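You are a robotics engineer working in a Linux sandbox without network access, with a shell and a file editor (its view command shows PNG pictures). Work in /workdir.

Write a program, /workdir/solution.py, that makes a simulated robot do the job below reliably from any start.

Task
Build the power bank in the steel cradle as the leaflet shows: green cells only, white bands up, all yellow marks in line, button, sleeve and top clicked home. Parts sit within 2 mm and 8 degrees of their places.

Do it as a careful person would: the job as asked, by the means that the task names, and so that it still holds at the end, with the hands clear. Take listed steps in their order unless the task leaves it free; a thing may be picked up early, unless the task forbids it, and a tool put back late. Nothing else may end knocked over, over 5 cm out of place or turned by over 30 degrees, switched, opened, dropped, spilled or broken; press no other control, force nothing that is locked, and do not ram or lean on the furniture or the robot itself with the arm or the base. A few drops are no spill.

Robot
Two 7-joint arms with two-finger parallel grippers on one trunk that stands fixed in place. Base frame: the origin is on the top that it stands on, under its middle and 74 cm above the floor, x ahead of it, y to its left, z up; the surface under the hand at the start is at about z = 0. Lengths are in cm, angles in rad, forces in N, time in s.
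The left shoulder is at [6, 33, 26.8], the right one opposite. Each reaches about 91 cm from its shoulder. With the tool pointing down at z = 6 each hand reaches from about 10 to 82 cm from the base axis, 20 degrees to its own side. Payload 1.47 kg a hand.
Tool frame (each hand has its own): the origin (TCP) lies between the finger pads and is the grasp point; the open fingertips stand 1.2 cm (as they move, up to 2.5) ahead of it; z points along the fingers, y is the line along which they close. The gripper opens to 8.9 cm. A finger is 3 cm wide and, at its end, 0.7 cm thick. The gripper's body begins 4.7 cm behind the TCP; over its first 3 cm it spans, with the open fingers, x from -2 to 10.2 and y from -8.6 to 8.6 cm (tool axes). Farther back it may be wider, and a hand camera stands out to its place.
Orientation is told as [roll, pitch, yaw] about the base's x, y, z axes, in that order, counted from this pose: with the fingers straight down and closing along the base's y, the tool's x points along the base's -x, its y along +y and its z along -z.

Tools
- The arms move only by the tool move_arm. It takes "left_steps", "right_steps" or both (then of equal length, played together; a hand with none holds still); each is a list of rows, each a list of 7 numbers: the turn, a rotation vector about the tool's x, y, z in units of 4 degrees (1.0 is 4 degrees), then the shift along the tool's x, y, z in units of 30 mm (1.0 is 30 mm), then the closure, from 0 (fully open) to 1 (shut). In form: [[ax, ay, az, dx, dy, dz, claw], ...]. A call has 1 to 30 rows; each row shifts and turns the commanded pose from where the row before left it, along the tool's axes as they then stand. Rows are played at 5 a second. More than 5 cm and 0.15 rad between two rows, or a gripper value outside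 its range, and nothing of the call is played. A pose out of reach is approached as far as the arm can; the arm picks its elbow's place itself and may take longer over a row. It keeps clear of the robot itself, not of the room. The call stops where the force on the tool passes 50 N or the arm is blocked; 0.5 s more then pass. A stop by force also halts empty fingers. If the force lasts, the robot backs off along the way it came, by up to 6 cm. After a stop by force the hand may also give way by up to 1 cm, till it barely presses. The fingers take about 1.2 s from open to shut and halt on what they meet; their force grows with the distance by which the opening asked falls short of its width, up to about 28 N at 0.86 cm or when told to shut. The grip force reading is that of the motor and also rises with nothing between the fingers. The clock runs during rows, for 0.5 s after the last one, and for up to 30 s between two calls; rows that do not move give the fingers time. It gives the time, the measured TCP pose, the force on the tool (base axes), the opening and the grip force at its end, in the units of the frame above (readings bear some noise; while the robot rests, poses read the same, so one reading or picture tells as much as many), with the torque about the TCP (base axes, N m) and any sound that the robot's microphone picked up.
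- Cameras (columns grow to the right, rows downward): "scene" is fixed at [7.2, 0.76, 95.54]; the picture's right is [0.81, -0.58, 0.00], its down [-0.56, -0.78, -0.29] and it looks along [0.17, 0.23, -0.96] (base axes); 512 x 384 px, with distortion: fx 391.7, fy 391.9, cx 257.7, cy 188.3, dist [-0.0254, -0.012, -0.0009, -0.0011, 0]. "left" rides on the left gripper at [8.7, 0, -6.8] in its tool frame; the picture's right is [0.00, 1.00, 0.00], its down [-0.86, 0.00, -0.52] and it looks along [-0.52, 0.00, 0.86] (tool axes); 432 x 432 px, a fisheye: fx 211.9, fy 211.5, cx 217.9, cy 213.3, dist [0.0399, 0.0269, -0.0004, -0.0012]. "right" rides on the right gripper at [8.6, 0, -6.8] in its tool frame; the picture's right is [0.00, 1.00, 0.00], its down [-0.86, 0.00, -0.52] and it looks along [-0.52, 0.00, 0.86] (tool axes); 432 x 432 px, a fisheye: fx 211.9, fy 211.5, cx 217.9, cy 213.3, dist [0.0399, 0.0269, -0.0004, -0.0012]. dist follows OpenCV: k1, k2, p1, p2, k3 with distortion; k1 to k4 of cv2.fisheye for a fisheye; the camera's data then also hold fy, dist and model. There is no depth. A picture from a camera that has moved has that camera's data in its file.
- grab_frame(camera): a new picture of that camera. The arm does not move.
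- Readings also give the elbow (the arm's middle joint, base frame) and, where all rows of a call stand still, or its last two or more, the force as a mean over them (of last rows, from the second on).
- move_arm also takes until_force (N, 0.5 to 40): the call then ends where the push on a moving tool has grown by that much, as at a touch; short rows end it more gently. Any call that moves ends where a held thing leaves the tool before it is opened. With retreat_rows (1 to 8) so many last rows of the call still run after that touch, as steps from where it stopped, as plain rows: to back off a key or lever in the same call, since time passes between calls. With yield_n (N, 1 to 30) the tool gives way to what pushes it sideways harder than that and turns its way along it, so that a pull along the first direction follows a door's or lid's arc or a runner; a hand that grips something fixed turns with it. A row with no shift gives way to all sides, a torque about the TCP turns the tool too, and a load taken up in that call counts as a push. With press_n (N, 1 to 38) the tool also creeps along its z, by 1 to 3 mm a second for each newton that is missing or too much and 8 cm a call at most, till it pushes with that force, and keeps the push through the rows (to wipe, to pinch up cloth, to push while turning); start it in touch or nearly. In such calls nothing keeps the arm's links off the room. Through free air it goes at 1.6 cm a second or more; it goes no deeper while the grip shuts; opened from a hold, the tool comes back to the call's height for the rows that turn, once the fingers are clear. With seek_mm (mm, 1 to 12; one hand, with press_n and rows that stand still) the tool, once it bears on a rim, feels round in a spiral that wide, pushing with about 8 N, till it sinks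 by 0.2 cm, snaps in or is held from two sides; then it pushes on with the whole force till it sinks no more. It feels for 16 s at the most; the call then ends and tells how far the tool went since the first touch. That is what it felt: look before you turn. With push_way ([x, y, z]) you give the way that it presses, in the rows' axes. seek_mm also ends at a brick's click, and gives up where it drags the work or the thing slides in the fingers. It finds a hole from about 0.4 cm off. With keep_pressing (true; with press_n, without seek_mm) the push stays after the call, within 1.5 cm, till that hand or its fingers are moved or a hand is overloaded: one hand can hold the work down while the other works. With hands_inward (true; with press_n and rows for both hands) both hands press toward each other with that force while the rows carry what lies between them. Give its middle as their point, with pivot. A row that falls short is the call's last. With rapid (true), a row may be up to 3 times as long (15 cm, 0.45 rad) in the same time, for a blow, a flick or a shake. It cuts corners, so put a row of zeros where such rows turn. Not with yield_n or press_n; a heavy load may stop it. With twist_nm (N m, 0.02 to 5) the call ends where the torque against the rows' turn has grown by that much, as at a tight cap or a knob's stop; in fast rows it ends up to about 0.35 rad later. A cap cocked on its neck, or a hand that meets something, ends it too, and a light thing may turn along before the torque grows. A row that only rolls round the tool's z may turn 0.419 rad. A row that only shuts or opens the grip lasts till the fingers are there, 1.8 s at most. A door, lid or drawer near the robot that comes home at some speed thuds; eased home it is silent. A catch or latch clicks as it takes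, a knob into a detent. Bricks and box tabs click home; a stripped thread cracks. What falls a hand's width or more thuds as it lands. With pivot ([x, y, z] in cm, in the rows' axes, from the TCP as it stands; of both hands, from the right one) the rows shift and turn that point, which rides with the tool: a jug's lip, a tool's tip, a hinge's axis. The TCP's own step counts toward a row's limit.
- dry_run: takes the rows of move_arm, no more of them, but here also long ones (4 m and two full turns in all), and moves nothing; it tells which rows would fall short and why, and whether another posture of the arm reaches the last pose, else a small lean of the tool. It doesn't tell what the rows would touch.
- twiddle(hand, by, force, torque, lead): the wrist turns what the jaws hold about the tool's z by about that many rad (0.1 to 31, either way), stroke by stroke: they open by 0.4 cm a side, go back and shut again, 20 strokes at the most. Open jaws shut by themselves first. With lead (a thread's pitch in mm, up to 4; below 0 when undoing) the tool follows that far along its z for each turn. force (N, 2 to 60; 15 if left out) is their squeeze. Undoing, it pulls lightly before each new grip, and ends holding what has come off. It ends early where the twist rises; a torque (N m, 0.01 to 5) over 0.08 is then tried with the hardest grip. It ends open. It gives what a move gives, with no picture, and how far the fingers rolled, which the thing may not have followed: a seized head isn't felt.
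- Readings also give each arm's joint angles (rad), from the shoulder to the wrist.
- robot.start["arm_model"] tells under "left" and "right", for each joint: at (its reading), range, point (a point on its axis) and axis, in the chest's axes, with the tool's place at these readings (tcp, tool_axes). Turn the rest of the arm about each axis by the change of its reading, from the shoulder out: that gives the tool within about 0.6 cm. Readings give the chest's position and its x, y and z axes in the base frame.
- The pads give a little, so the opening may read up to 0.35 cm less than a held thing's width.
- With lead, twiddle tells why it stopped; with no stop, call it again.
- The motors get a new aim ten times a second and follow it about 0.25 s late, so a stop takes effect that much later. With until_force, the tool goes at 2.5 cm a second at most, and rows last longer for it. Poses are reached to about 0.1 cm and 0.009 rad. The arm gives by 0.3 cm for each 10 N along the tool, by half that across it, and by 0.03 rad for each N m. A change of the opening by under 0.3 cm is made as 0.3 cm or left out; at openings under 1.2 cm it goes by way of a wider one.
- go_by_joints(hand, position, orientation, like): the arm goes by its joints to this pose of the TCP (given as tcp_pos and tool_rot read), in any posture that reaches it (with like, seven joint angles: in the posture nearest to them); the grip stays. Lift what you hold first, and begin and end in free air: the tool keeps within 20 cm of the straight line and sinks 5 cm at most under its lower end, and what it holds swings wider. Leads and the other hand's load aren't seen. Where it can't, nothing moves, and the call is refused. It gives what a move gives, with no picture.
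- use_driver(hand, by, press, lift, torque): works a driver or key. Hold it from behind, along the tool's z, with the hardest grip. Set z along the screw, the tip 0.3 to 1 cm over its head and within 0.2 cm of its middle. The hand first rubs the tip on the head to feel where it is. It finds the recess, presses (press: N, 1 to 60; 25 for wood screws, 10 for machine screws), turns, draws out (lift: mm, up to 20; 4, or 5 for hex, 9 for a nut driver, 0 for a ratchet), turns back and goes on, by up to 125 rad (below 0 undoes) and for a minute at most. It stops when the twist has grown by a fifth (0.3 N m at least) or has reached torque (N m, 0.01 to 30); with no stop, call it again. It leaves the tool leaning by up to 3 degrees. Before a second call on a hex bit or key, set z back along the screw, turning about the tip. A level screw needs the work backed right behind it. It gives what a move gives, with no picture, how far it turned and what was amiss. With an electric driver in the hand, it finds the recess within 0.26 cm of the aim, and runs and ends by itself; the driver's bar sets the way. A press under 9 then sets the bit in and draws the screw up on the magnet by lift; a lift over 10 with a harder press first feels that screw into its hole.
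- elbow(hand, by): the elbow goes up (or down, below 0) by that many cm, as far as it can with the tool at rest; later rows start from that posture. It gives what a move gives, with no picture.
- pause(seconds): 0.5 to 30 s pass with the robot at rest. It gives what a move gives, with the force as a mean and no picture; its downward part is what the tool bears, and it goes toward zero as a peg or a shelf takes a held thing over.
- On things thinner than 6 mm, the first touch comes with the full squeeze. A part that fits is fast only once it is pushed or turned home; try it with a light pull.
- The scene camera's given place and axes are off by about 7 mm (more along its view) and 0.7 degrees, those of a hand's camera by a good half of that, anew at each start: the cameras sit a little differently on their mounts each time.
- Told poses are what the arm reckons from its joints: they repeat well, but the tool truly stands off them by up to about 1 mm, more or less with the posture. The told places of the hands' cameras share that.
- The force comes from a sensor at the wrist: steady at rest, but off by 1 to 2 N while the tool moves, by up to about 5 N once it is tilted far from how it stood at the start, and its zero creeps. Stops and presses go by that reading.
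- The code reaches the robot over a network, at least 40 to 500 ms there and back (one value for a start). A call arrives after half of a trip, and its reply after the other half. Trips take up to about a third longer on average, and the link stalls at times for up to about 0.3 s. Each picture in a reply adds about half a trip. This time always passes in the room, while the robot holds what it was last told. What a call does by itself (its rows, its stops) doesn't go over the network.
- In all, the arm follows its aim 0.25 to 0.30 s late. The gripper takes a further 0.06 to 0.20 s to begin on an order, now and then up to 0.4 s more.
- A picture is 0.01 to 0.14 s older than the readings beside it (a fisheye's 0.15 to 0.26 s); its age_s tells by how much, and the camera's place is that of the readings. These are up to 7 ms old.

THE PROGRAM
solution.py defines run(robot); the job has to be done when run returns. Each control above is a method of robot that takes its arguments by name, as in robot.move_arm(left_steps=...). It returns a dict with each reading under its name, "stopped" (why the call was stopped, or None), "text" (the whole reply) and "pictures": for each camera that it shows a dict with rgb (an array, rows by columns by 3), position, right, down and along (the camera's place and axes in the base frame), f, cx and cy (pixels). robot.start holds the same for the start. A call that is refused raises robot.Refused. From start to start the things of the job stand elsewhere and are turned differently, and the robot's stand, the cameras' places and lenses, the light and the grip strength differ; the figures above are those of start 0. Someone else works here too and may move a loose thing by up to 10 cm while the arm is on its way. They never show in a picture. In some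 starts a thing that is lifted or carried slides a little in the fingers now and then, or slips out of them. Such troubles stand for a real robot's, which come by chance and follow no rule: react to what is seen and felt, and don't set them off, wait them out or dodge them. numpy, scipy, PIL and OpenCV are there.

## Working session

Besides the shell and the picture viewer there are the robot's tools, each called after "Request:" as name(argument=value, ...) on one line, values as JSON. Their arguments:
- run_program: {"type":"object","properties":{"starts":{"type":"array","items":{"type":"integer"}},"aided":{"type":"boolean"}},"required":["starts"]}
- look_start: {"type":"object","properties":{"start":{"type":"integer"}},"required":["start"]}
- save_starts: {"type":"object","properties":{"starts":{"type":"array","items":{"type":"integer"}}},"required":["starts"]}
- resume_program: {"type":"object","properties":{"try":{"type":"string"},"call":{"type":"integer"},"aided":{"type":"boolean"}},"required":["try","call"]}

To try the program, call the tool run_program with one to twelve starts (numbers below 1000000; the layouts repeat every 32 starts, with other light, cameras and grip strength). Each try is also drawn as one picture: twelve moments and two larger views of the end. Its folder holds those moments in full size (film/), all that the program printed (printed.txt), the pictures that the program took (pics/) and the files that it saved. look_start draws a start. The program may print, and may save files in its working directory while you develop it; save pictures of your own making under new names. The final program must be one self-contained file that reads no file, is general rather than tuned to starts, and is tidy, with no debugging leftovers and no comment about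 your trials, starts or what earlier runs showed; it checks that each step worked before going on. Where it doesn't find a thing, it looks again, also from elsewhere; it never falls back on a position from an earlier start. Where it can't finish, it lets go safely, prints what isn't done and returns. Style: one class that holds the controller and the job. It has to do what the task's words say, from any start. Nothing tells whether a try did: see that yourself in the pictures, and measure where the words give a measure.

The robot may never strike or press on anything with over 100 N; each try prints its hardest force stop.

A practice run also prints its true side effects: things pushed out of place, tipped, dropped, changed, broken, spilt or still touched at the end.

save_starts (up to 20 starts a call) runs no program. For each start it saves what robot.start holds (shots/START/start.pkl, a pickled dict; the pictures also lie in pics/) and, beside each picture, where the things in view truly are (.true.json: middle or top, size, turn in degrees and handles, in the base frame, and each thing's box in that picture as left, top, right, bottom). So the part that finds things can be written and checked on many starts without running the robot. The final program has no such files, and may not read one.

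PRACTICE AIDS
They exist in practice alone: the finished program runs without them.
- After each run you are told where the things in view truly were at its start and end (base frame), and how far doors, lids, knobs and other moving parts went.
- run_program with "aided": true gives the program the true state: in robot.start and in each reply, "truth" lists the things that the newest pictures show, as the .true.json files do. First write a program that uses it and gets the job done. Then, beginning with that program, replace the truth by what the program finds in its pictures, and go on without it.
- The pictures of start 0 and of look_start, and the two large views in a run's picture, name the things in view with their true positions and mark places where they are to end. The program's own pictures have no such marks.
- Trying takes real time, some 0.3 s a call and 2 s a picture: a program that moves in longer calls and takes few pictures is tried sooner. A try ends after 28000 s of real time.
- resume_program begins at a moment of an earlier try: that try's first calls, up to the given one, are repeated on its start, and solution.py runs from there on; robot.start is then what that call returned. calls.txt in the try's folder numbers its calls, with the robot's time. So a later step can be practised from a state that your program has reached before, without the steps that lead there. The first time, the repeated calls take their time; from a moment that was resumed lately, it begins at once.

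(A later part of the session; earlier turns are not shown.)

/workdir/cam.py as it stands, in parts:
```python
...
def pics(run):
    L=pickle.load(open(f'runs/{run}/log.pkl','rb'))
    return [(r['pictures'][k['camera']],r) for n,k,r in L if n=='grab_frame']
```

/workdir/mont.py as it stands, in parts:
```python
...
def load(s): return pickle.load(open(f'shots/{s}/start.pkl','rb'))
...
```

```bash
cd /workdir; python3 - <<'EOF'
import pickle,cv2,numpy as np
P=pickle.load(open('runs/008_start1/pics.pkl','rb'))
sel=[i for i,p in enumerate(P) if 'cell' not in p[0] or 'shell' in p[0]]
rows=[]
for k in (0,4,5,6,7,8,9):
    ims=[]
    for m in (0,1,3,4,5,6):
        tag,c,T,op,tr=P[k*7+m]
        im=c['rgb'][::-1,::-1][70:310,110:320]; im=(255*(im/255.)**0.75).astype(np.uint8)
        im=cv2.resize(im,None,fx=1.2,fy=1.2,interpolation=cv2.INTER_CUBIC); cv2.putText(im,tag[-14:],(3,280),0,.5,(255,255,0),1); ims.append(im)
    rows.append(np.hstack(ims))
cv2.imwrite('v/a.png',np.vstack(rows)[...,::-1])
EOF
```

```text
(no output)
```

View /workdir/v/a.png

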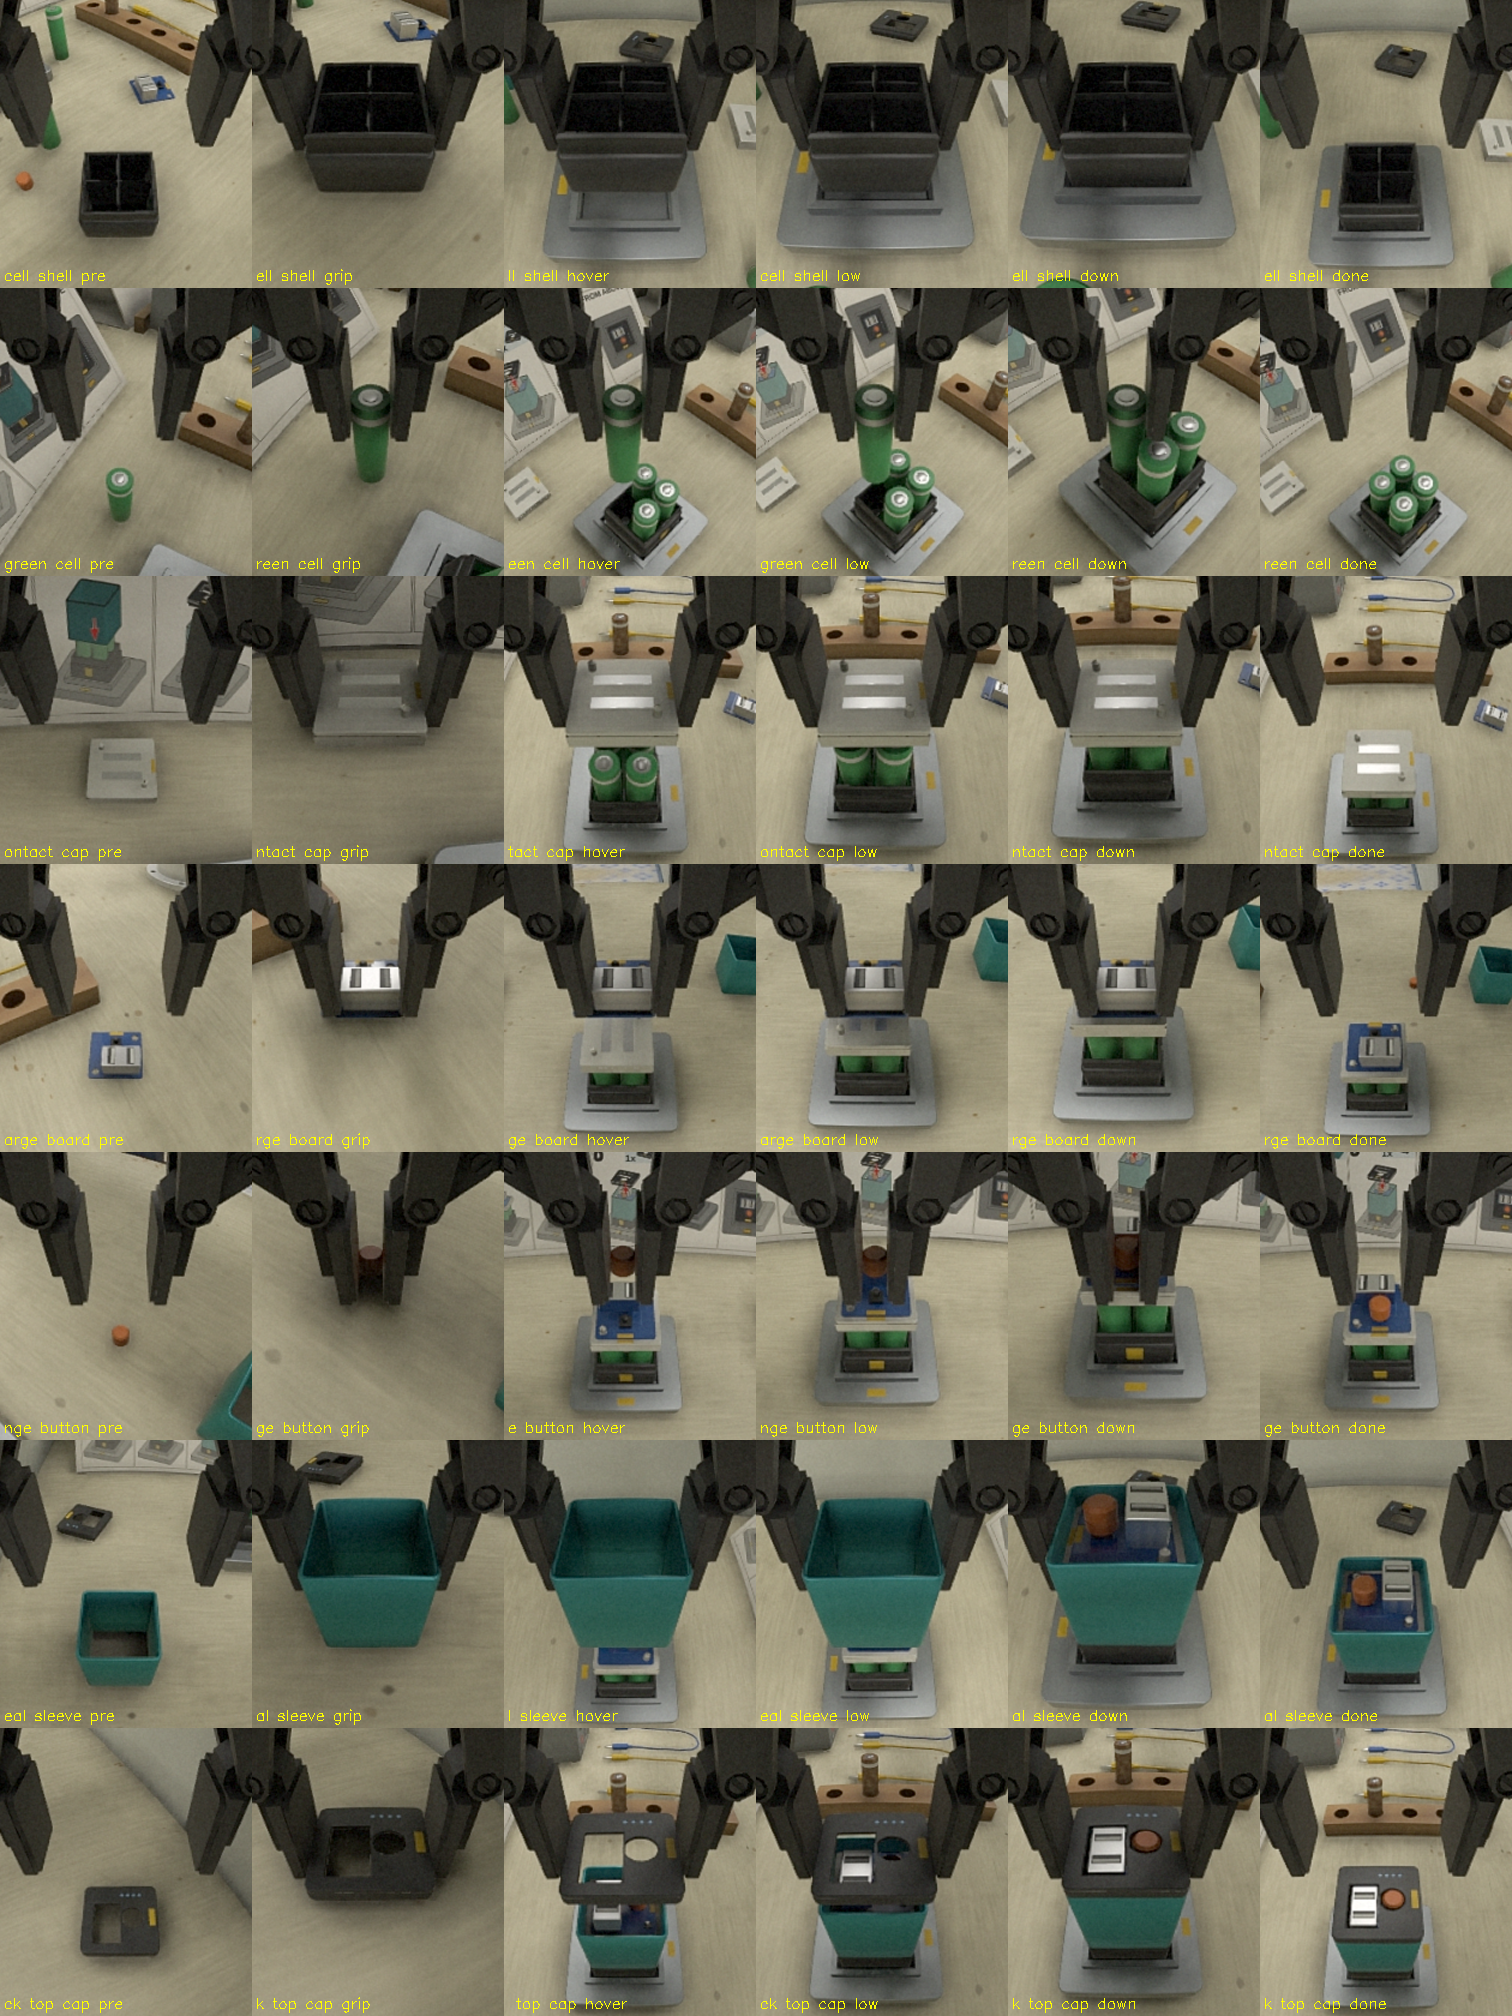

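```bash
cd /workdir && ls -la . src v runs && cat src/m0.py
```

```text
.:
total 104
drwxr-xr-x  8 agent agent  4096 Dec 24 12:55 .
drwxr-xr-x 22 root  root   4096 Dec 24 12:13 ..
-rw-r--r--  1 agent agent   575 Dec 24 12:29 body.py
-rw-r--r--  1 agent agent  1054 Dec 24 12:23 cam.py
-rw-r--r--  1 agent agent  1723 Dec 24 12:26 kin.py
-rw-r--r--  1 agent agent  2064 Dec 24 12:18 lay.py
-rw-r--r--  1 agent agent  1836 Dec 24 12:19 lib.py
-rw-r--r--  1 agent agent   219 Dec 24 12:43 mk_test.py
-rw-r--r--  1 agent agent   670 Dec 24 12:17 mont.py
-rw-r--r--  1 agent agent  1612 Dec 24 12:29 ov.py
drwxr-xr-x  2 agent agent  4096 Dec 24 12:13 pics
drwxr-xr-x  8 agent agent  4096 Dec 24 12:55 runs
drwxr-xr-x 34 agent agent  4096 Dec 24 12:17 shots
-rw-r--r--  1 agent agent 24480 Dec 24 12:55 solution.py
drwxr-xr-x  2 agent agent  4096 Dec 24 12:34 src
drwxr-xr-x  3 agent agent  4096 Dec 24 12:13 start0
-rw-r--r--  1 agent agent  3548 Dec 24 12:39 t_reach.py
-rw-r--r--  1 agent agent  1262 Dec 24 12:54 t_self.py
drwxr-xr-x  2 agent agent  4096 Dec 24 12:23 v
-rw-r--r--  1 agent agent  1867 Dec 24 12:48 x1.py
-rw-r--r--  1 agent agent  4059 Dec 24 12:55 x2.py

runs:
total 32
drwxr-xr-x 8 agent agent 4096 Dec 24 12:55 .
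drwxr-xr-x 8 agent agent 4096 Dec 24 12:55 ..
drwxr-xr-x 4 agent agent 4096 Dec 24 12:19 003_start0
drwxr-xr-x 4 agent agent 4096 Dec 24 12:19 004_start0
drwxr-xr-x 4 agent agent 4096 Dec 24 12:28 005_start0
drwxr-xr-x 4 agent agent 4096 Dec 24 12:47 006_start10
drwxr-xr-x 4 agent agent 4096 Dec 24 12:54 007_start10
drwxr-xr-x 4 agent agent 4096 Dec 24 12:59 008_start1

src:
total 32
drwxr-xr-x 2 agent agent  4096 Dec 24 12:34 .
drwxr-xr-x 8 agent agent  4096 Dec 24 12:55 ..
-rw-r--r-- 1 agent agent  2683 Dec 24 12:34 m0.py
-rw-r--r-- 1 agent agent 16968 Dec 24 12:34 m1.py

v:
total 16524
drwxr-xr-x 2 agent agent    4096 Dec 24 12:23 .
drwxr-xr-x 8 agent agent    4096 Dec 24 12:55 ..
-rw-r--r-- 1 agent agent 4566307 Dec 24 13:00 a.png
-rw-r--r-- 1 agent agent 1202916 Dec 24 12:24 b.png
-rw-r--r-- 1 agent agent  112201 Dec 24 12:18 lay0.png
-rw-r--r-- 1 agent agent  107111 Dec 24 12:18 lay1.png
-rw-r--r-- 1 agent agent 1187231 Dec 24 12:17 s0.png
-rw-r--r-- 1 agent agent 3651574 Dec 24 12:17 scene_a.png
-rw-r--r-- 1 agent agent 3588922 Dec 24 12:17 scene_b.png
-rw-r--r-- 1 agent agent 2481336 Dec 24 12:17 scene_c.png
import itertools
from types import SimpleNamespace as Record

import cv2
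import numpy as np
from scipy.spatial.transform import Rotation

UP = np.array([0.0, 0.0, 1.0])
TOOL_DOWN = np.diag([-1.0, 1.0, -1.0])
FULL_OPENING = 8.88

# Capsules of the left arm standing upright (link, from, to, radius); the right arm mirrors it.
ARM_CAPSULES = [
    (0, (0, 0, 3), (0, 0, 26.8), 5.0), (1, (0, 0, 26.8), (0, -6, 26.8), 4.8),
    (2, (0, -8, 26.8), (0, -8, 36.5), 4.7), (2, (0, -8, 36.5), (0, 0, 36.5), 4.7),
    (2, (0, 0, 36.5), (0, 0, 44), 4.7), (3, (0, 0, 45), (5.25, -3, 56.1), 4.5),
    (3, (5.25, -3, 56.1), (5.25, 5, 56.1), 4.4), (4, (5.25, 7.5, 56.1), (-2.5, 7.5, 64), 4.3),
    (4, (-2.5, 7.5, 64), (-2.5, 0, 64), 4.3), (4, (-2.5, 0, 64), (-2.5, 0, 71), 4.2),
    (5, (-2.5, 0, 72), (-2.5, 0, 76), 4.0), (5, (-2.5, 0, 76), (-2.5, 6, 85), 3.2),
    (5, (-2.5, 6, 85), (-2.5, 6, 90.4), 3.6), (6, (-2.5, 4.5, 90.4), (-2.5, -2, 90.4), 4.2),
    (6, (-2.5, -2, 90.4), (-10.1, 0, 88.5), 4.2), (6, (-10.1, 0, 88.5), (-10.1, 0, 101), 4.0)]
MAST_CAPSULES = [((0, 0, 2), (0, 0, 8), 7.5), ((1, 0, 8), (1, 0, 95), 4.0)]


def pose(position=(0, 0, 0), turn=(0, 0, 0)):
    """4 x 4 transform from a position and a rotation vector or matrix."""
    T = np.eye(4)
    T[:3, :3] = turn if np.ndim(turn) == 2 else Rotation.from_rotvec(turn).as_matrix()
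    T[:3, 3] = position
    return T


def flat_pose(x, y, yaw=0.0, z=0.0):
    return pose((x, y, z), (0, 0, yaw))


def inverse(T):
    return pose(-T[:3, :3].T @ T[:3, 3], T[:3, :3].T)


def apply(T, points):
    return np.asarray(points, float) @ T[:3, :3].T + T[:3, 3]


def turn_between(A, B):
    """Rotation vector that takes pose A's axes to B's, in A's axes."""
    return Rotation.from_matrix(A[:3, :3].T @ B[:3, :3]).as_rotvec()


def yaw_of(T):
    return np.arctan2(T[1, 0], T[0, 0])


def wrap(angle):
    return (angle + np.pi) % (2 * np.pi) - np.pi


def spin(axis, angles):
    """Rotation matrices about one axis for an array of angles."""
    K = np.cross(np.eye(3), axis)
    a = np.asarray(angles)[..., None, None]
    return np.eye(3) + np.sin(a) * K + (1 - np.cos(a)) * (K @ K)


def beads(start, end, radius):
    """A capsule as a row of spheres [x, y, z, radius]."""
    count = int(np.linalg.norm(np.subtract(end, start)) / (0.8 * radius)) + 2
    return np.column_stack([np.linspace(start, end, count), np.full(count, radius)])


def tip_ahead(opening):
    """How far the fingertips stand ahead of the TCP; the fingers swing on 5.5 cm links."""
    return np.sqrt(5.5 ** 2 - (opening / 2 - 0.9) ** 2) - 2.94


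class Setback(Exception):
    """A step did not work out; the message says what was seen or felt."""
```

```bash
cd /workdir && cat src/m1.py
```

```text
    # ------------------------------------------------------------------ the link to the robot

    def call(self, control, **arguments):
        reply = getattr(self.robot, control)(**arguments)
        self.state.update(reply)
        return reply

    def reading(self, name, hand=None):
        return np.array(self.state[f"{hand or self.hand}_{name}"], float)

    def joints(self, hand=None):
        return self.reading("joint angles", hand)

    def tool(self, hand=None):
        turn = Rotation.from_euler("xyz", self.reading("tool_rot", hand)).as_matrix()
        return pose(self.reading("tcp_pos", hand), turn @ TOOL_DOWN)

    def opening(self, hand=None):
        return float(np.clip(self.reading("opening", hand), 0, FULL_OPENING))

    def rows(self, goal, step=2.0):
        """Rows of move_arm for the straight line from the tool's pose to the goal."""
        here = self.tool()
        turn, shift = turn_between(here, goal), goal[:3, 3] - here[:3, 3]
        count = int(min(29, max(np.linalg.norm(shift) / step, np.linalg.norm(turn) / 0.1))) + 1
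        rows = []
        for i in range(count):
            axes = here[:3, :3] @ Rotation.from_rotvec(turn * i / count).as_matrix()
            row = [*np.degrees(turn / count) / 4, *axes.T @ shift / count / 3, self.claw[self.hand]]
            rows.append([float(value) for value in row])
        return rows

    def play(self, rows, **options):
        return self.call("move_arm", **{f"{self.hand}_steps": rows}, **options)

    def still(self, count):
        return [[0.0] * 6 + [self.claw[self.hand]] for _ in range(count)]

    def line(self, goal, step=2.0, **options):
        return self.play(self.rows(goal, step), **options)

    def set_fingers(self, opening):
        self.claw[self.hand] = float(np.clip(1 - opening / FULL_OPENING, 0, 1))
        return self.play(self.still(2))

    # ------------------------------------------------------------------ kinematics

    def read_arm(self, hand):
        """The arm's joint axes, tool pose and body with all joints at zero."""
        model = self.robot.start["arm_model"][hand]
        chest = pose(self.state["chest position"], np.transpose(self.state["chest axes"]))
        arm = Record(limits=np.array(model["range"]), points=apply(chest, model["point"]),
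                     axes=np.array(model["axis"]) @ chest[:3, :3].T,
                     tool=chest @ pose(model["tcp"], np.transpose(model["tool_axes"])))
        arm.axes /= np.linalg.norm(arm.axes, axis=1)[:, None]
        links = self.links(arm, -np.array([model["at"]]))[0]
        arm.points = np.array([apply(T, p) for T, p in zip(links[1:], arm.points)])
        arm.axes = np.round([T[:3, :3] @ a for T, a in zip(links[1:], arm.axes)])
        arm.tool = links[7] @ arm.tool
        arm.tool[:3, :3] = np.round(arm.tool[:3, :3])
        arm.foot = arm.points[0] * [1, 1, 0]
        mirror = [1, np.sign(arm.foot[1]), 1]
        parts = [beads(arm.foot + np.multiply(a, mirror), arm.foot + np.multiply(b, mirror), r)
                 for _, a, b, r in ARM_CAPSULES]
        arm.spheres = np.vstack(parts)
        arm.link = np.repeat([capsule[0] for capsule in ARM_CAPSULES], [len(p) for p in parts])
        return arm

    @staticmethod
    def links(arm, postures):
        """For each posture, the displacement of the foot and of each of the seven links."""
        moves = np.tile(np.eye(4), (len(postures), 8, 1, 1))
        for i, (axis, point) in enumerate(zip(arm.axes, arm.points)):
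            joint = moves[:, i + 1].copy()
            joint[:, :3, :3] = spin(axis, postures[:, i])
            joint[:, :3, 3] = point - joint[:, :3, :3] @ point
            moves[:, i + 1] = moves[:, i] @ joint
        return moves

    def tools_at(self, postures, hand=None):
        arm = self.arms[hand or self.hand]
        return self.links(arm, np.atleast_2d(postures))[:, 7] @ arm.tool

    def postures_for(self, goal, last_joint=None):
        """Postures that put the tool at the goal, in closed form for many last joint angles."""
        arm = self.arms[self.hand]
        shoulder, elbow, wrist = arm.points[[0, 3, 5]]
        way = arm.axes[0, 2]
        q7 = np.linspace(*arm.limits[6], 240) if last_joint is None else last_joint
        move = goal @ inverse(arm.tool)
        back = spin(arm.axes[6], -q7)
        R6 = move[:3, :3] @ back
        reach = shoulder - apply(move, back @ (wrist - arm.points[6]) + arm.points[6])
        fore, upper = wrist - elbow, shoulder - elbow
        with np.errstate(invalid="ignore"):
            bend = (fore @ fore + upper @ upper - (reach ** 2).sum(1)) / 2
            bend = np.arccos(bend / np.linalg.norm(fore) / np.linalg.norm(upper))
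            q4 = (np.arctan2(*upper[::2]) - np.arctan2(*fore[::2])) % (2 * np.pi) - bend
            u = np.einsum("nji,nj->ni", R6, reach)
            v = spin(arm.axes[3], -q4) @ upper - fore
            spread = np.arccos(v[:, 2] / np.hypot(u[:, 0], u[:, 2]))
        found = []
        for wrist_side, shoulder_side in itertools.product((1, -1), repeat=2):
            q6 = np.arctan2(-u[:, 0], u[:, 2]) + wrist_side * spread
            w = np.einsum("nij,nj->ni", spin(arm.axes[5], q6), u)
            q5 = way * (np.arctan2(v[:, 1], v[:, 0]) - np.arctan2(w[:, 1], w[:, 0]))
            R3 = R6 @ spin(arm.axes[5], -q6) @ spin(arm.axes[4], -q5) @ spin(arm.axes[3], -q4)
            q2 = shoulder_side * np.arccos(np.clip(R3[:, 2, 2], -1, 1))
            q1 = way * np.arctan2(shoulder_side * R3[:, 1, 2], shoulder_side * R3[:, 0, 2])
            q3 = way * np.arctan2(shoulder_side * R3[:, 2, 1], -shoulder_side * R3[:, 2, 0])
            found.append(np.column_stack([wrap(q1), q2, wrap(q3), q4, wrap(q5), wrap(q6), q7]))
        found = np.vstack(found)
        return found[self.within_limits(found)]

    def within_limits(self, postures):
        low, high = self.arms[self.hand].limits.T
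        return ((postures > low + 0.05) & (postures < high - 0.05)).all(1)

    def follow(self, postures, goal):
        """The postures after the least joint motion to a nearby goal, and which got there."""
        arm = self.arms[self.hand]
        postures = postures.copy()
        for _ in range(4):
            links = self.links(arm, postures)
            tools = links[:, 7] @ arm.tool
            turn = Rotation.from_matrix(goal[:3, :3] @ tools[:, :3, :3].transpose(0, 2, 1))
            error = np.hstack([(goal[:3, 3] - tools[:, :3, 3]) / 20, turn.as_rotvec()])
            axes = np.einsum("nijk,ik->nij", links[:, 1:, :3, :3], arm.axes)
            points = np.einsum("nijk,ik->nij", links[:, 1:, :3, :3], arm.points)
            lever = tools[:, None, :3, 3] - points - links[:, 1:, :3, 3]
            J = np.concatenate([np.cross(axes, lever) / 20, axes], 2)
            normal = J.transpose(0, 2, 1) @ J + 1e-3 * np.eye(6)
            postures += (J @ np.linalg.solve(normal, error[..., None]))[..., 0]
        return postures, (np.abs(error).max(1) < 3e-3) & self.within_limits(postures)

    # ------------------------------------------------------------------ keeping clear

    @staticmethod
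    def hand_spheres(opening):
        """The gripper and its camera as spheres in the tool frame, the finger pads last."""
        tip, pad = tip_ahead(opening), opening / 2
        body = [beads((0, -3, -6.9), (0, 3, -6.9), 2.3), beads((0, -2.5, -10), (0, 2.5, -10), 3.2),
                beads((2, 0, -12.5), (8, 0, -8.5), 1.5), [[8.9, 0, -7.5, 2.2]]]
        pads = []
        for side in (1, -1):
            knuckle = (0, side * (pad + 2.6), tip - 6.1)
            body.append(beads((0, side * 3.5, -9.1), knuckle, 1.6))
            body.append(beads(knuckle, (0, side * (pad + 1.1), tip - 4.4), 1.4))
            for back, r in ((0.3, 0.38), (0.9, 0.4), (1.6, 0.45), (2.4, 0.5), (3.2, 0.6)):
                pads.append(np.linspace((r - 1.55, side * (pad + r), tip - back, r),
                                        (1.55 - r, side * (pad + r), tip - back, r), 4))
        return np.vstack(body), np.vstack(pads)

    def body_spheres(self, hand):
        """Where an arm and its gripper now are, as spheres in the base frame."""
        arm = self.arms[hand]
        links = self.links(arm, self.joints(hand)[None])[0]
        own = [[*apply(links[i], s[:3]), s[3]] for i, s in zip(arm.link, arm.spheres)]
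        gripper = np.vstack(self.hand_spheres(self.opening(hand)))
        gripper[:, :3] = apply(self.tool(hand), gripper[:, :3])
        return np.vstack([own, gripper])

    def surroundings(self, opening, ignore=(), load=None):
        """All that a clearance test needs: the moving spheres and the things in their way."""
        body, pads = self.hand_spheres(opening)
        fine = pads if load is None else np.vstack([pads, load])
        boxes = self.furniture() + [box for thing in self.things if all(thing is not t for t in ignore)
                                    for box in self.boxes_of(thing)]
        other = "right" if self.hand == "left" else "left"
        fixed = np.vstack([self.body_spheres(other), *(beads(*c) for c in MAST_CAPSULES)])
        moving = np.vstack([body, fine])
        return Record(spheres=moving, fine=np.arange(len(moving)) >= len(body), fixed=fixed,
                      into=np.array([inverse(T) for T, _ in boxes]),
                      half=np.array([half for _, half in boxes]))

    @staticmethod
    def box_gaps(centres, world):
        """Distance from each point to the nearest box."""
        into = world.into[:, :3].astype(np.float32)
        local = centres.reshape(-1, 3).astype(np.float32) @ into[:, :, :3].reshape(-1, 3).T
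        beyond = np.abs(local.reshape(len(local), -1, 3) + into[:, :, 3]) - world.half.astype("f")
        np.maximum(beyond, 0, out=beyond)
        return np.sqrt(np.einsum("nbk,nbk->nb", beyond, beyond).min(1)).reshape(centres.shape[:-1])

    @staticmethod
    def sphere_gaps(a, a_radii, b, b_radii):
        """Least gap between two sets of spheres, for each posture."""
        square = ((a * a).sum(-1)[..., None] + (b * b).sum(-1)[..., None, :]
                  - 2 * a @ np.swapaxes(b, -1, -2))
        return (np.sqrt(np.maximum(square, 0)) - a_radii[:, None] - b_radii).min((-1, -2))

    def hand_room(self, tools, world):
        """Spare room (cm) round the gripper and its load; below zero it is too close."""
        centres = world.spheres[:, :3] @ tools[:, :3, :3].transpose(0, 2, 1) + tools[:, None, :3, 3]
        gaps = self.box_gaps(centres, world)
        gaps = np.where(world.fine, gaps, np.minimum(gaps, centres[..., 2]))
        return (gaps - world.spheres[:, 3] - np.where(world.fine, 0.15, 0.5)).min(1)

    def arm_room(self, postures, world):
        """Spare room (cm) between the arm and the room, the other arm and itself."""
        arm = self.arms[self.hand]
        links = self.links(arm, postures)
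        tools = links[:, 7] @ arm.tool
        gripper = world.spheres[~world.fine | (np.arange(len(world.fine)) % 4 == 0)]
        own = links[:, arm.link]
        centres = np.concatenate([
            (own[..., :3, :3] @ arm.spheres[:, :3, None])[..., 0] + own[..., :3, 3],
            gripper[:, :3] @ tools[:, :3, :3].transpose(0, 2, 1) + tools[:, None, :3, 3]], 1)
        radii = np.concatenate([arm.spheres[:, 3], gripper[:, 3]])
        link = np.concatenate([arm.link, np.full(len(gripper), 7)])
        swing = (link > 1) & (link < 7)
        gaps = np.minimum(self.box_gaps(centres[:, swing], world), centres[:, swing, 2] - 6)
        room = (gaps - radii[swing]).min(1) - 2.0
        near = world.fixed[np.linalg.norm(world.fixed[:, :2] - arm.foot[:2], axis=1) < 85]
        out = link > 1
        room = np.minimum(room, self.sphere_gaps(centres[:, out], radii[out],
                                                 near[:, :3], near[:, 3]) - 2.5)
        for outer, inner in ((link >= 6, link <= 3), (link == 5, link <= 2), (link == 7, link == 4),
                             (link == 7, (link == 5) & (radii > 3.9)), (link == 3, link == 0)):
            room = np.minimum(room, self.sphere_gaps(centres[:, outer], radii[outer],
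                                                     centres[:, inner], radii[inner]) - SELF_GAP)
        return room

    def posture_along(self, way, world, near):
        """A posture at way[0] from which the tool can go along the way, or None."""
        if self.hand_room(np.array(way), world).min() < 0:
            return None
        starts = self.postures_for(way[0])
        effort = np.linalg.norm((starts - near) * JOINT_WEIGHTS, axis=1)
        starts, effort = (values[np.argsort(effort)][:400:2] for values in (starts, effort))
        postures, room = starts, np.full(len(starts), 4.0)
        low, high = self.arms[self.hand].limits.T
        for goal in way:
            if len(starts):
                before = postures
                postures, good = self.follow(before, goal)
                slack = 15 * np.minimum(postures - low, high - postures).min(1)
                room = np.minimum(np.minimum(room, slack), self.arm_room(postures, world))
                good &= (room > 0) & (np.abs(postures - before).max(1) < 0.4)
                starts, postures, room, effort = (x[good] for x in (starts, postures, room, effort))
        if not len(starts):
            return None
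        cost = effort + 2.0 * (1 - room / 4) ** 2
        return Record(posture=starts[cost.argmin()], cost=cost.min(), room=room[cost.argmin()])

    def route(self, start, goal, world):
        """Postures to pass through, by two trees grown toward each other; None if there is none."""
        def spare(postures):
            tools = self.tools_at(postures)
            lowest = (tools[:, 2, :3] @ world.spheres[:, :3].T + tools[:, 2, 3:]).min(1)
            return np.min([self.arm_room(postures, world), self.hand_room(tools, world) - 1.0,
                           lowest - 3.0, 20 * (-tools[:, 2, 2] - 0.6)], axis=0)

        ends = np.array([start, goal])
        allowed = np.minimum(spare(ends), 0) - 0.05

        def free_share(a, b):
            count = int(np.abs((b - a) * JOINT_WEIGHTS).max() / 0.03) + 2
            postures = np.linspace(a, b, count)
            away = np.abs((postures[:, None] - ends) * JOINT_WEIGHTS).max(2)
            needed = (allowed * np.clip(1.5 - away / 0.3, 0, 1)).min(1)
            blocked = np.flatnonzero(spare(postures) < needed)
            return 1.0 if not len(blocked) else max(blocked[0] - 2, 0) / (count - 1)

        def grow(tree, target):
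            branch = min(tree, key=lambda b: np.linalg.norm((b[-1] - target) * JOINT_WEIGHTS))
            share = free_share(branch[-1], target)
            if share > 0:
                branch = branch + [branch[-1] + share * (target - branch[-1])]
                tree.append(branch)
            return branch, share == 1

        low, high = self.arms[self.hand].limits.T
        trees, path = ([[start]], [[goal]]), [start, goal]
        if free_share(start, goal) == 1:
            return path
        for attempt in range(400):
            target = start + self.random.uniform(-0.1, 1.1) * (goal - start)
            target = target + self.random.normal(0, 0.25 + attempt / 200, 7)
            near, _ = grow(trees[attempt % 2], np.clip(target, low + 0.06, high - 0.06))
            far, met = grow(trees[1 - attempt % 2], near[-1])
            if met:
                path = (near + far[-2::-1])[::-1 if attempt % 2 else 1]
                break
        else:
            return None
        short = [path.pop(0)]
        while path:
            last = next((i for i in range(len(path) - 1, 0, -1)
                         if free_share(short[-1], path[i]) == 1), 0)
            short.append(path[last])
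            path = path[last + 1:]
        return short

    def travel(self, goal, world):
        """Takes the arm to a posture by a free route, in short legs that keep to that route."""
        path = self.route(self.joints(), goal, world)
        if path is None:
            raise Setback("there is no free route for the arm")
        for a, b in zip(path, path[1:]):
            legs = int(np.abs((b - a) * JOINT_WEIGHTS).max() / 0.6) + 1
            for posture in np.linspace(a, b, legs + 1)[1:]:
                T = self.tools_at(posture)[0]
                angles = Rotation.from_matrix(T[:3, :3] @ TOOL_DOWN).as_euler("xyz")
                try:
                    reply = self.call("go_by_joints", hand=self.hand, position=T[:3, 3].tolist(),
                                      orientation=angles.tolist(), like=posture.tolist())
                except self.robot.Refused as refusal:
                    raise Setback(f"the robot refused a move ({refusal})") from None
                if reply["stopped"]:
                    raise Setback(f"a move was stopped ({reply['stopped']})")
                if np.abs(self.joints() - posture).max() > 0.3:
                    raise Setback("the arm took another posture than the one asked for")
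```

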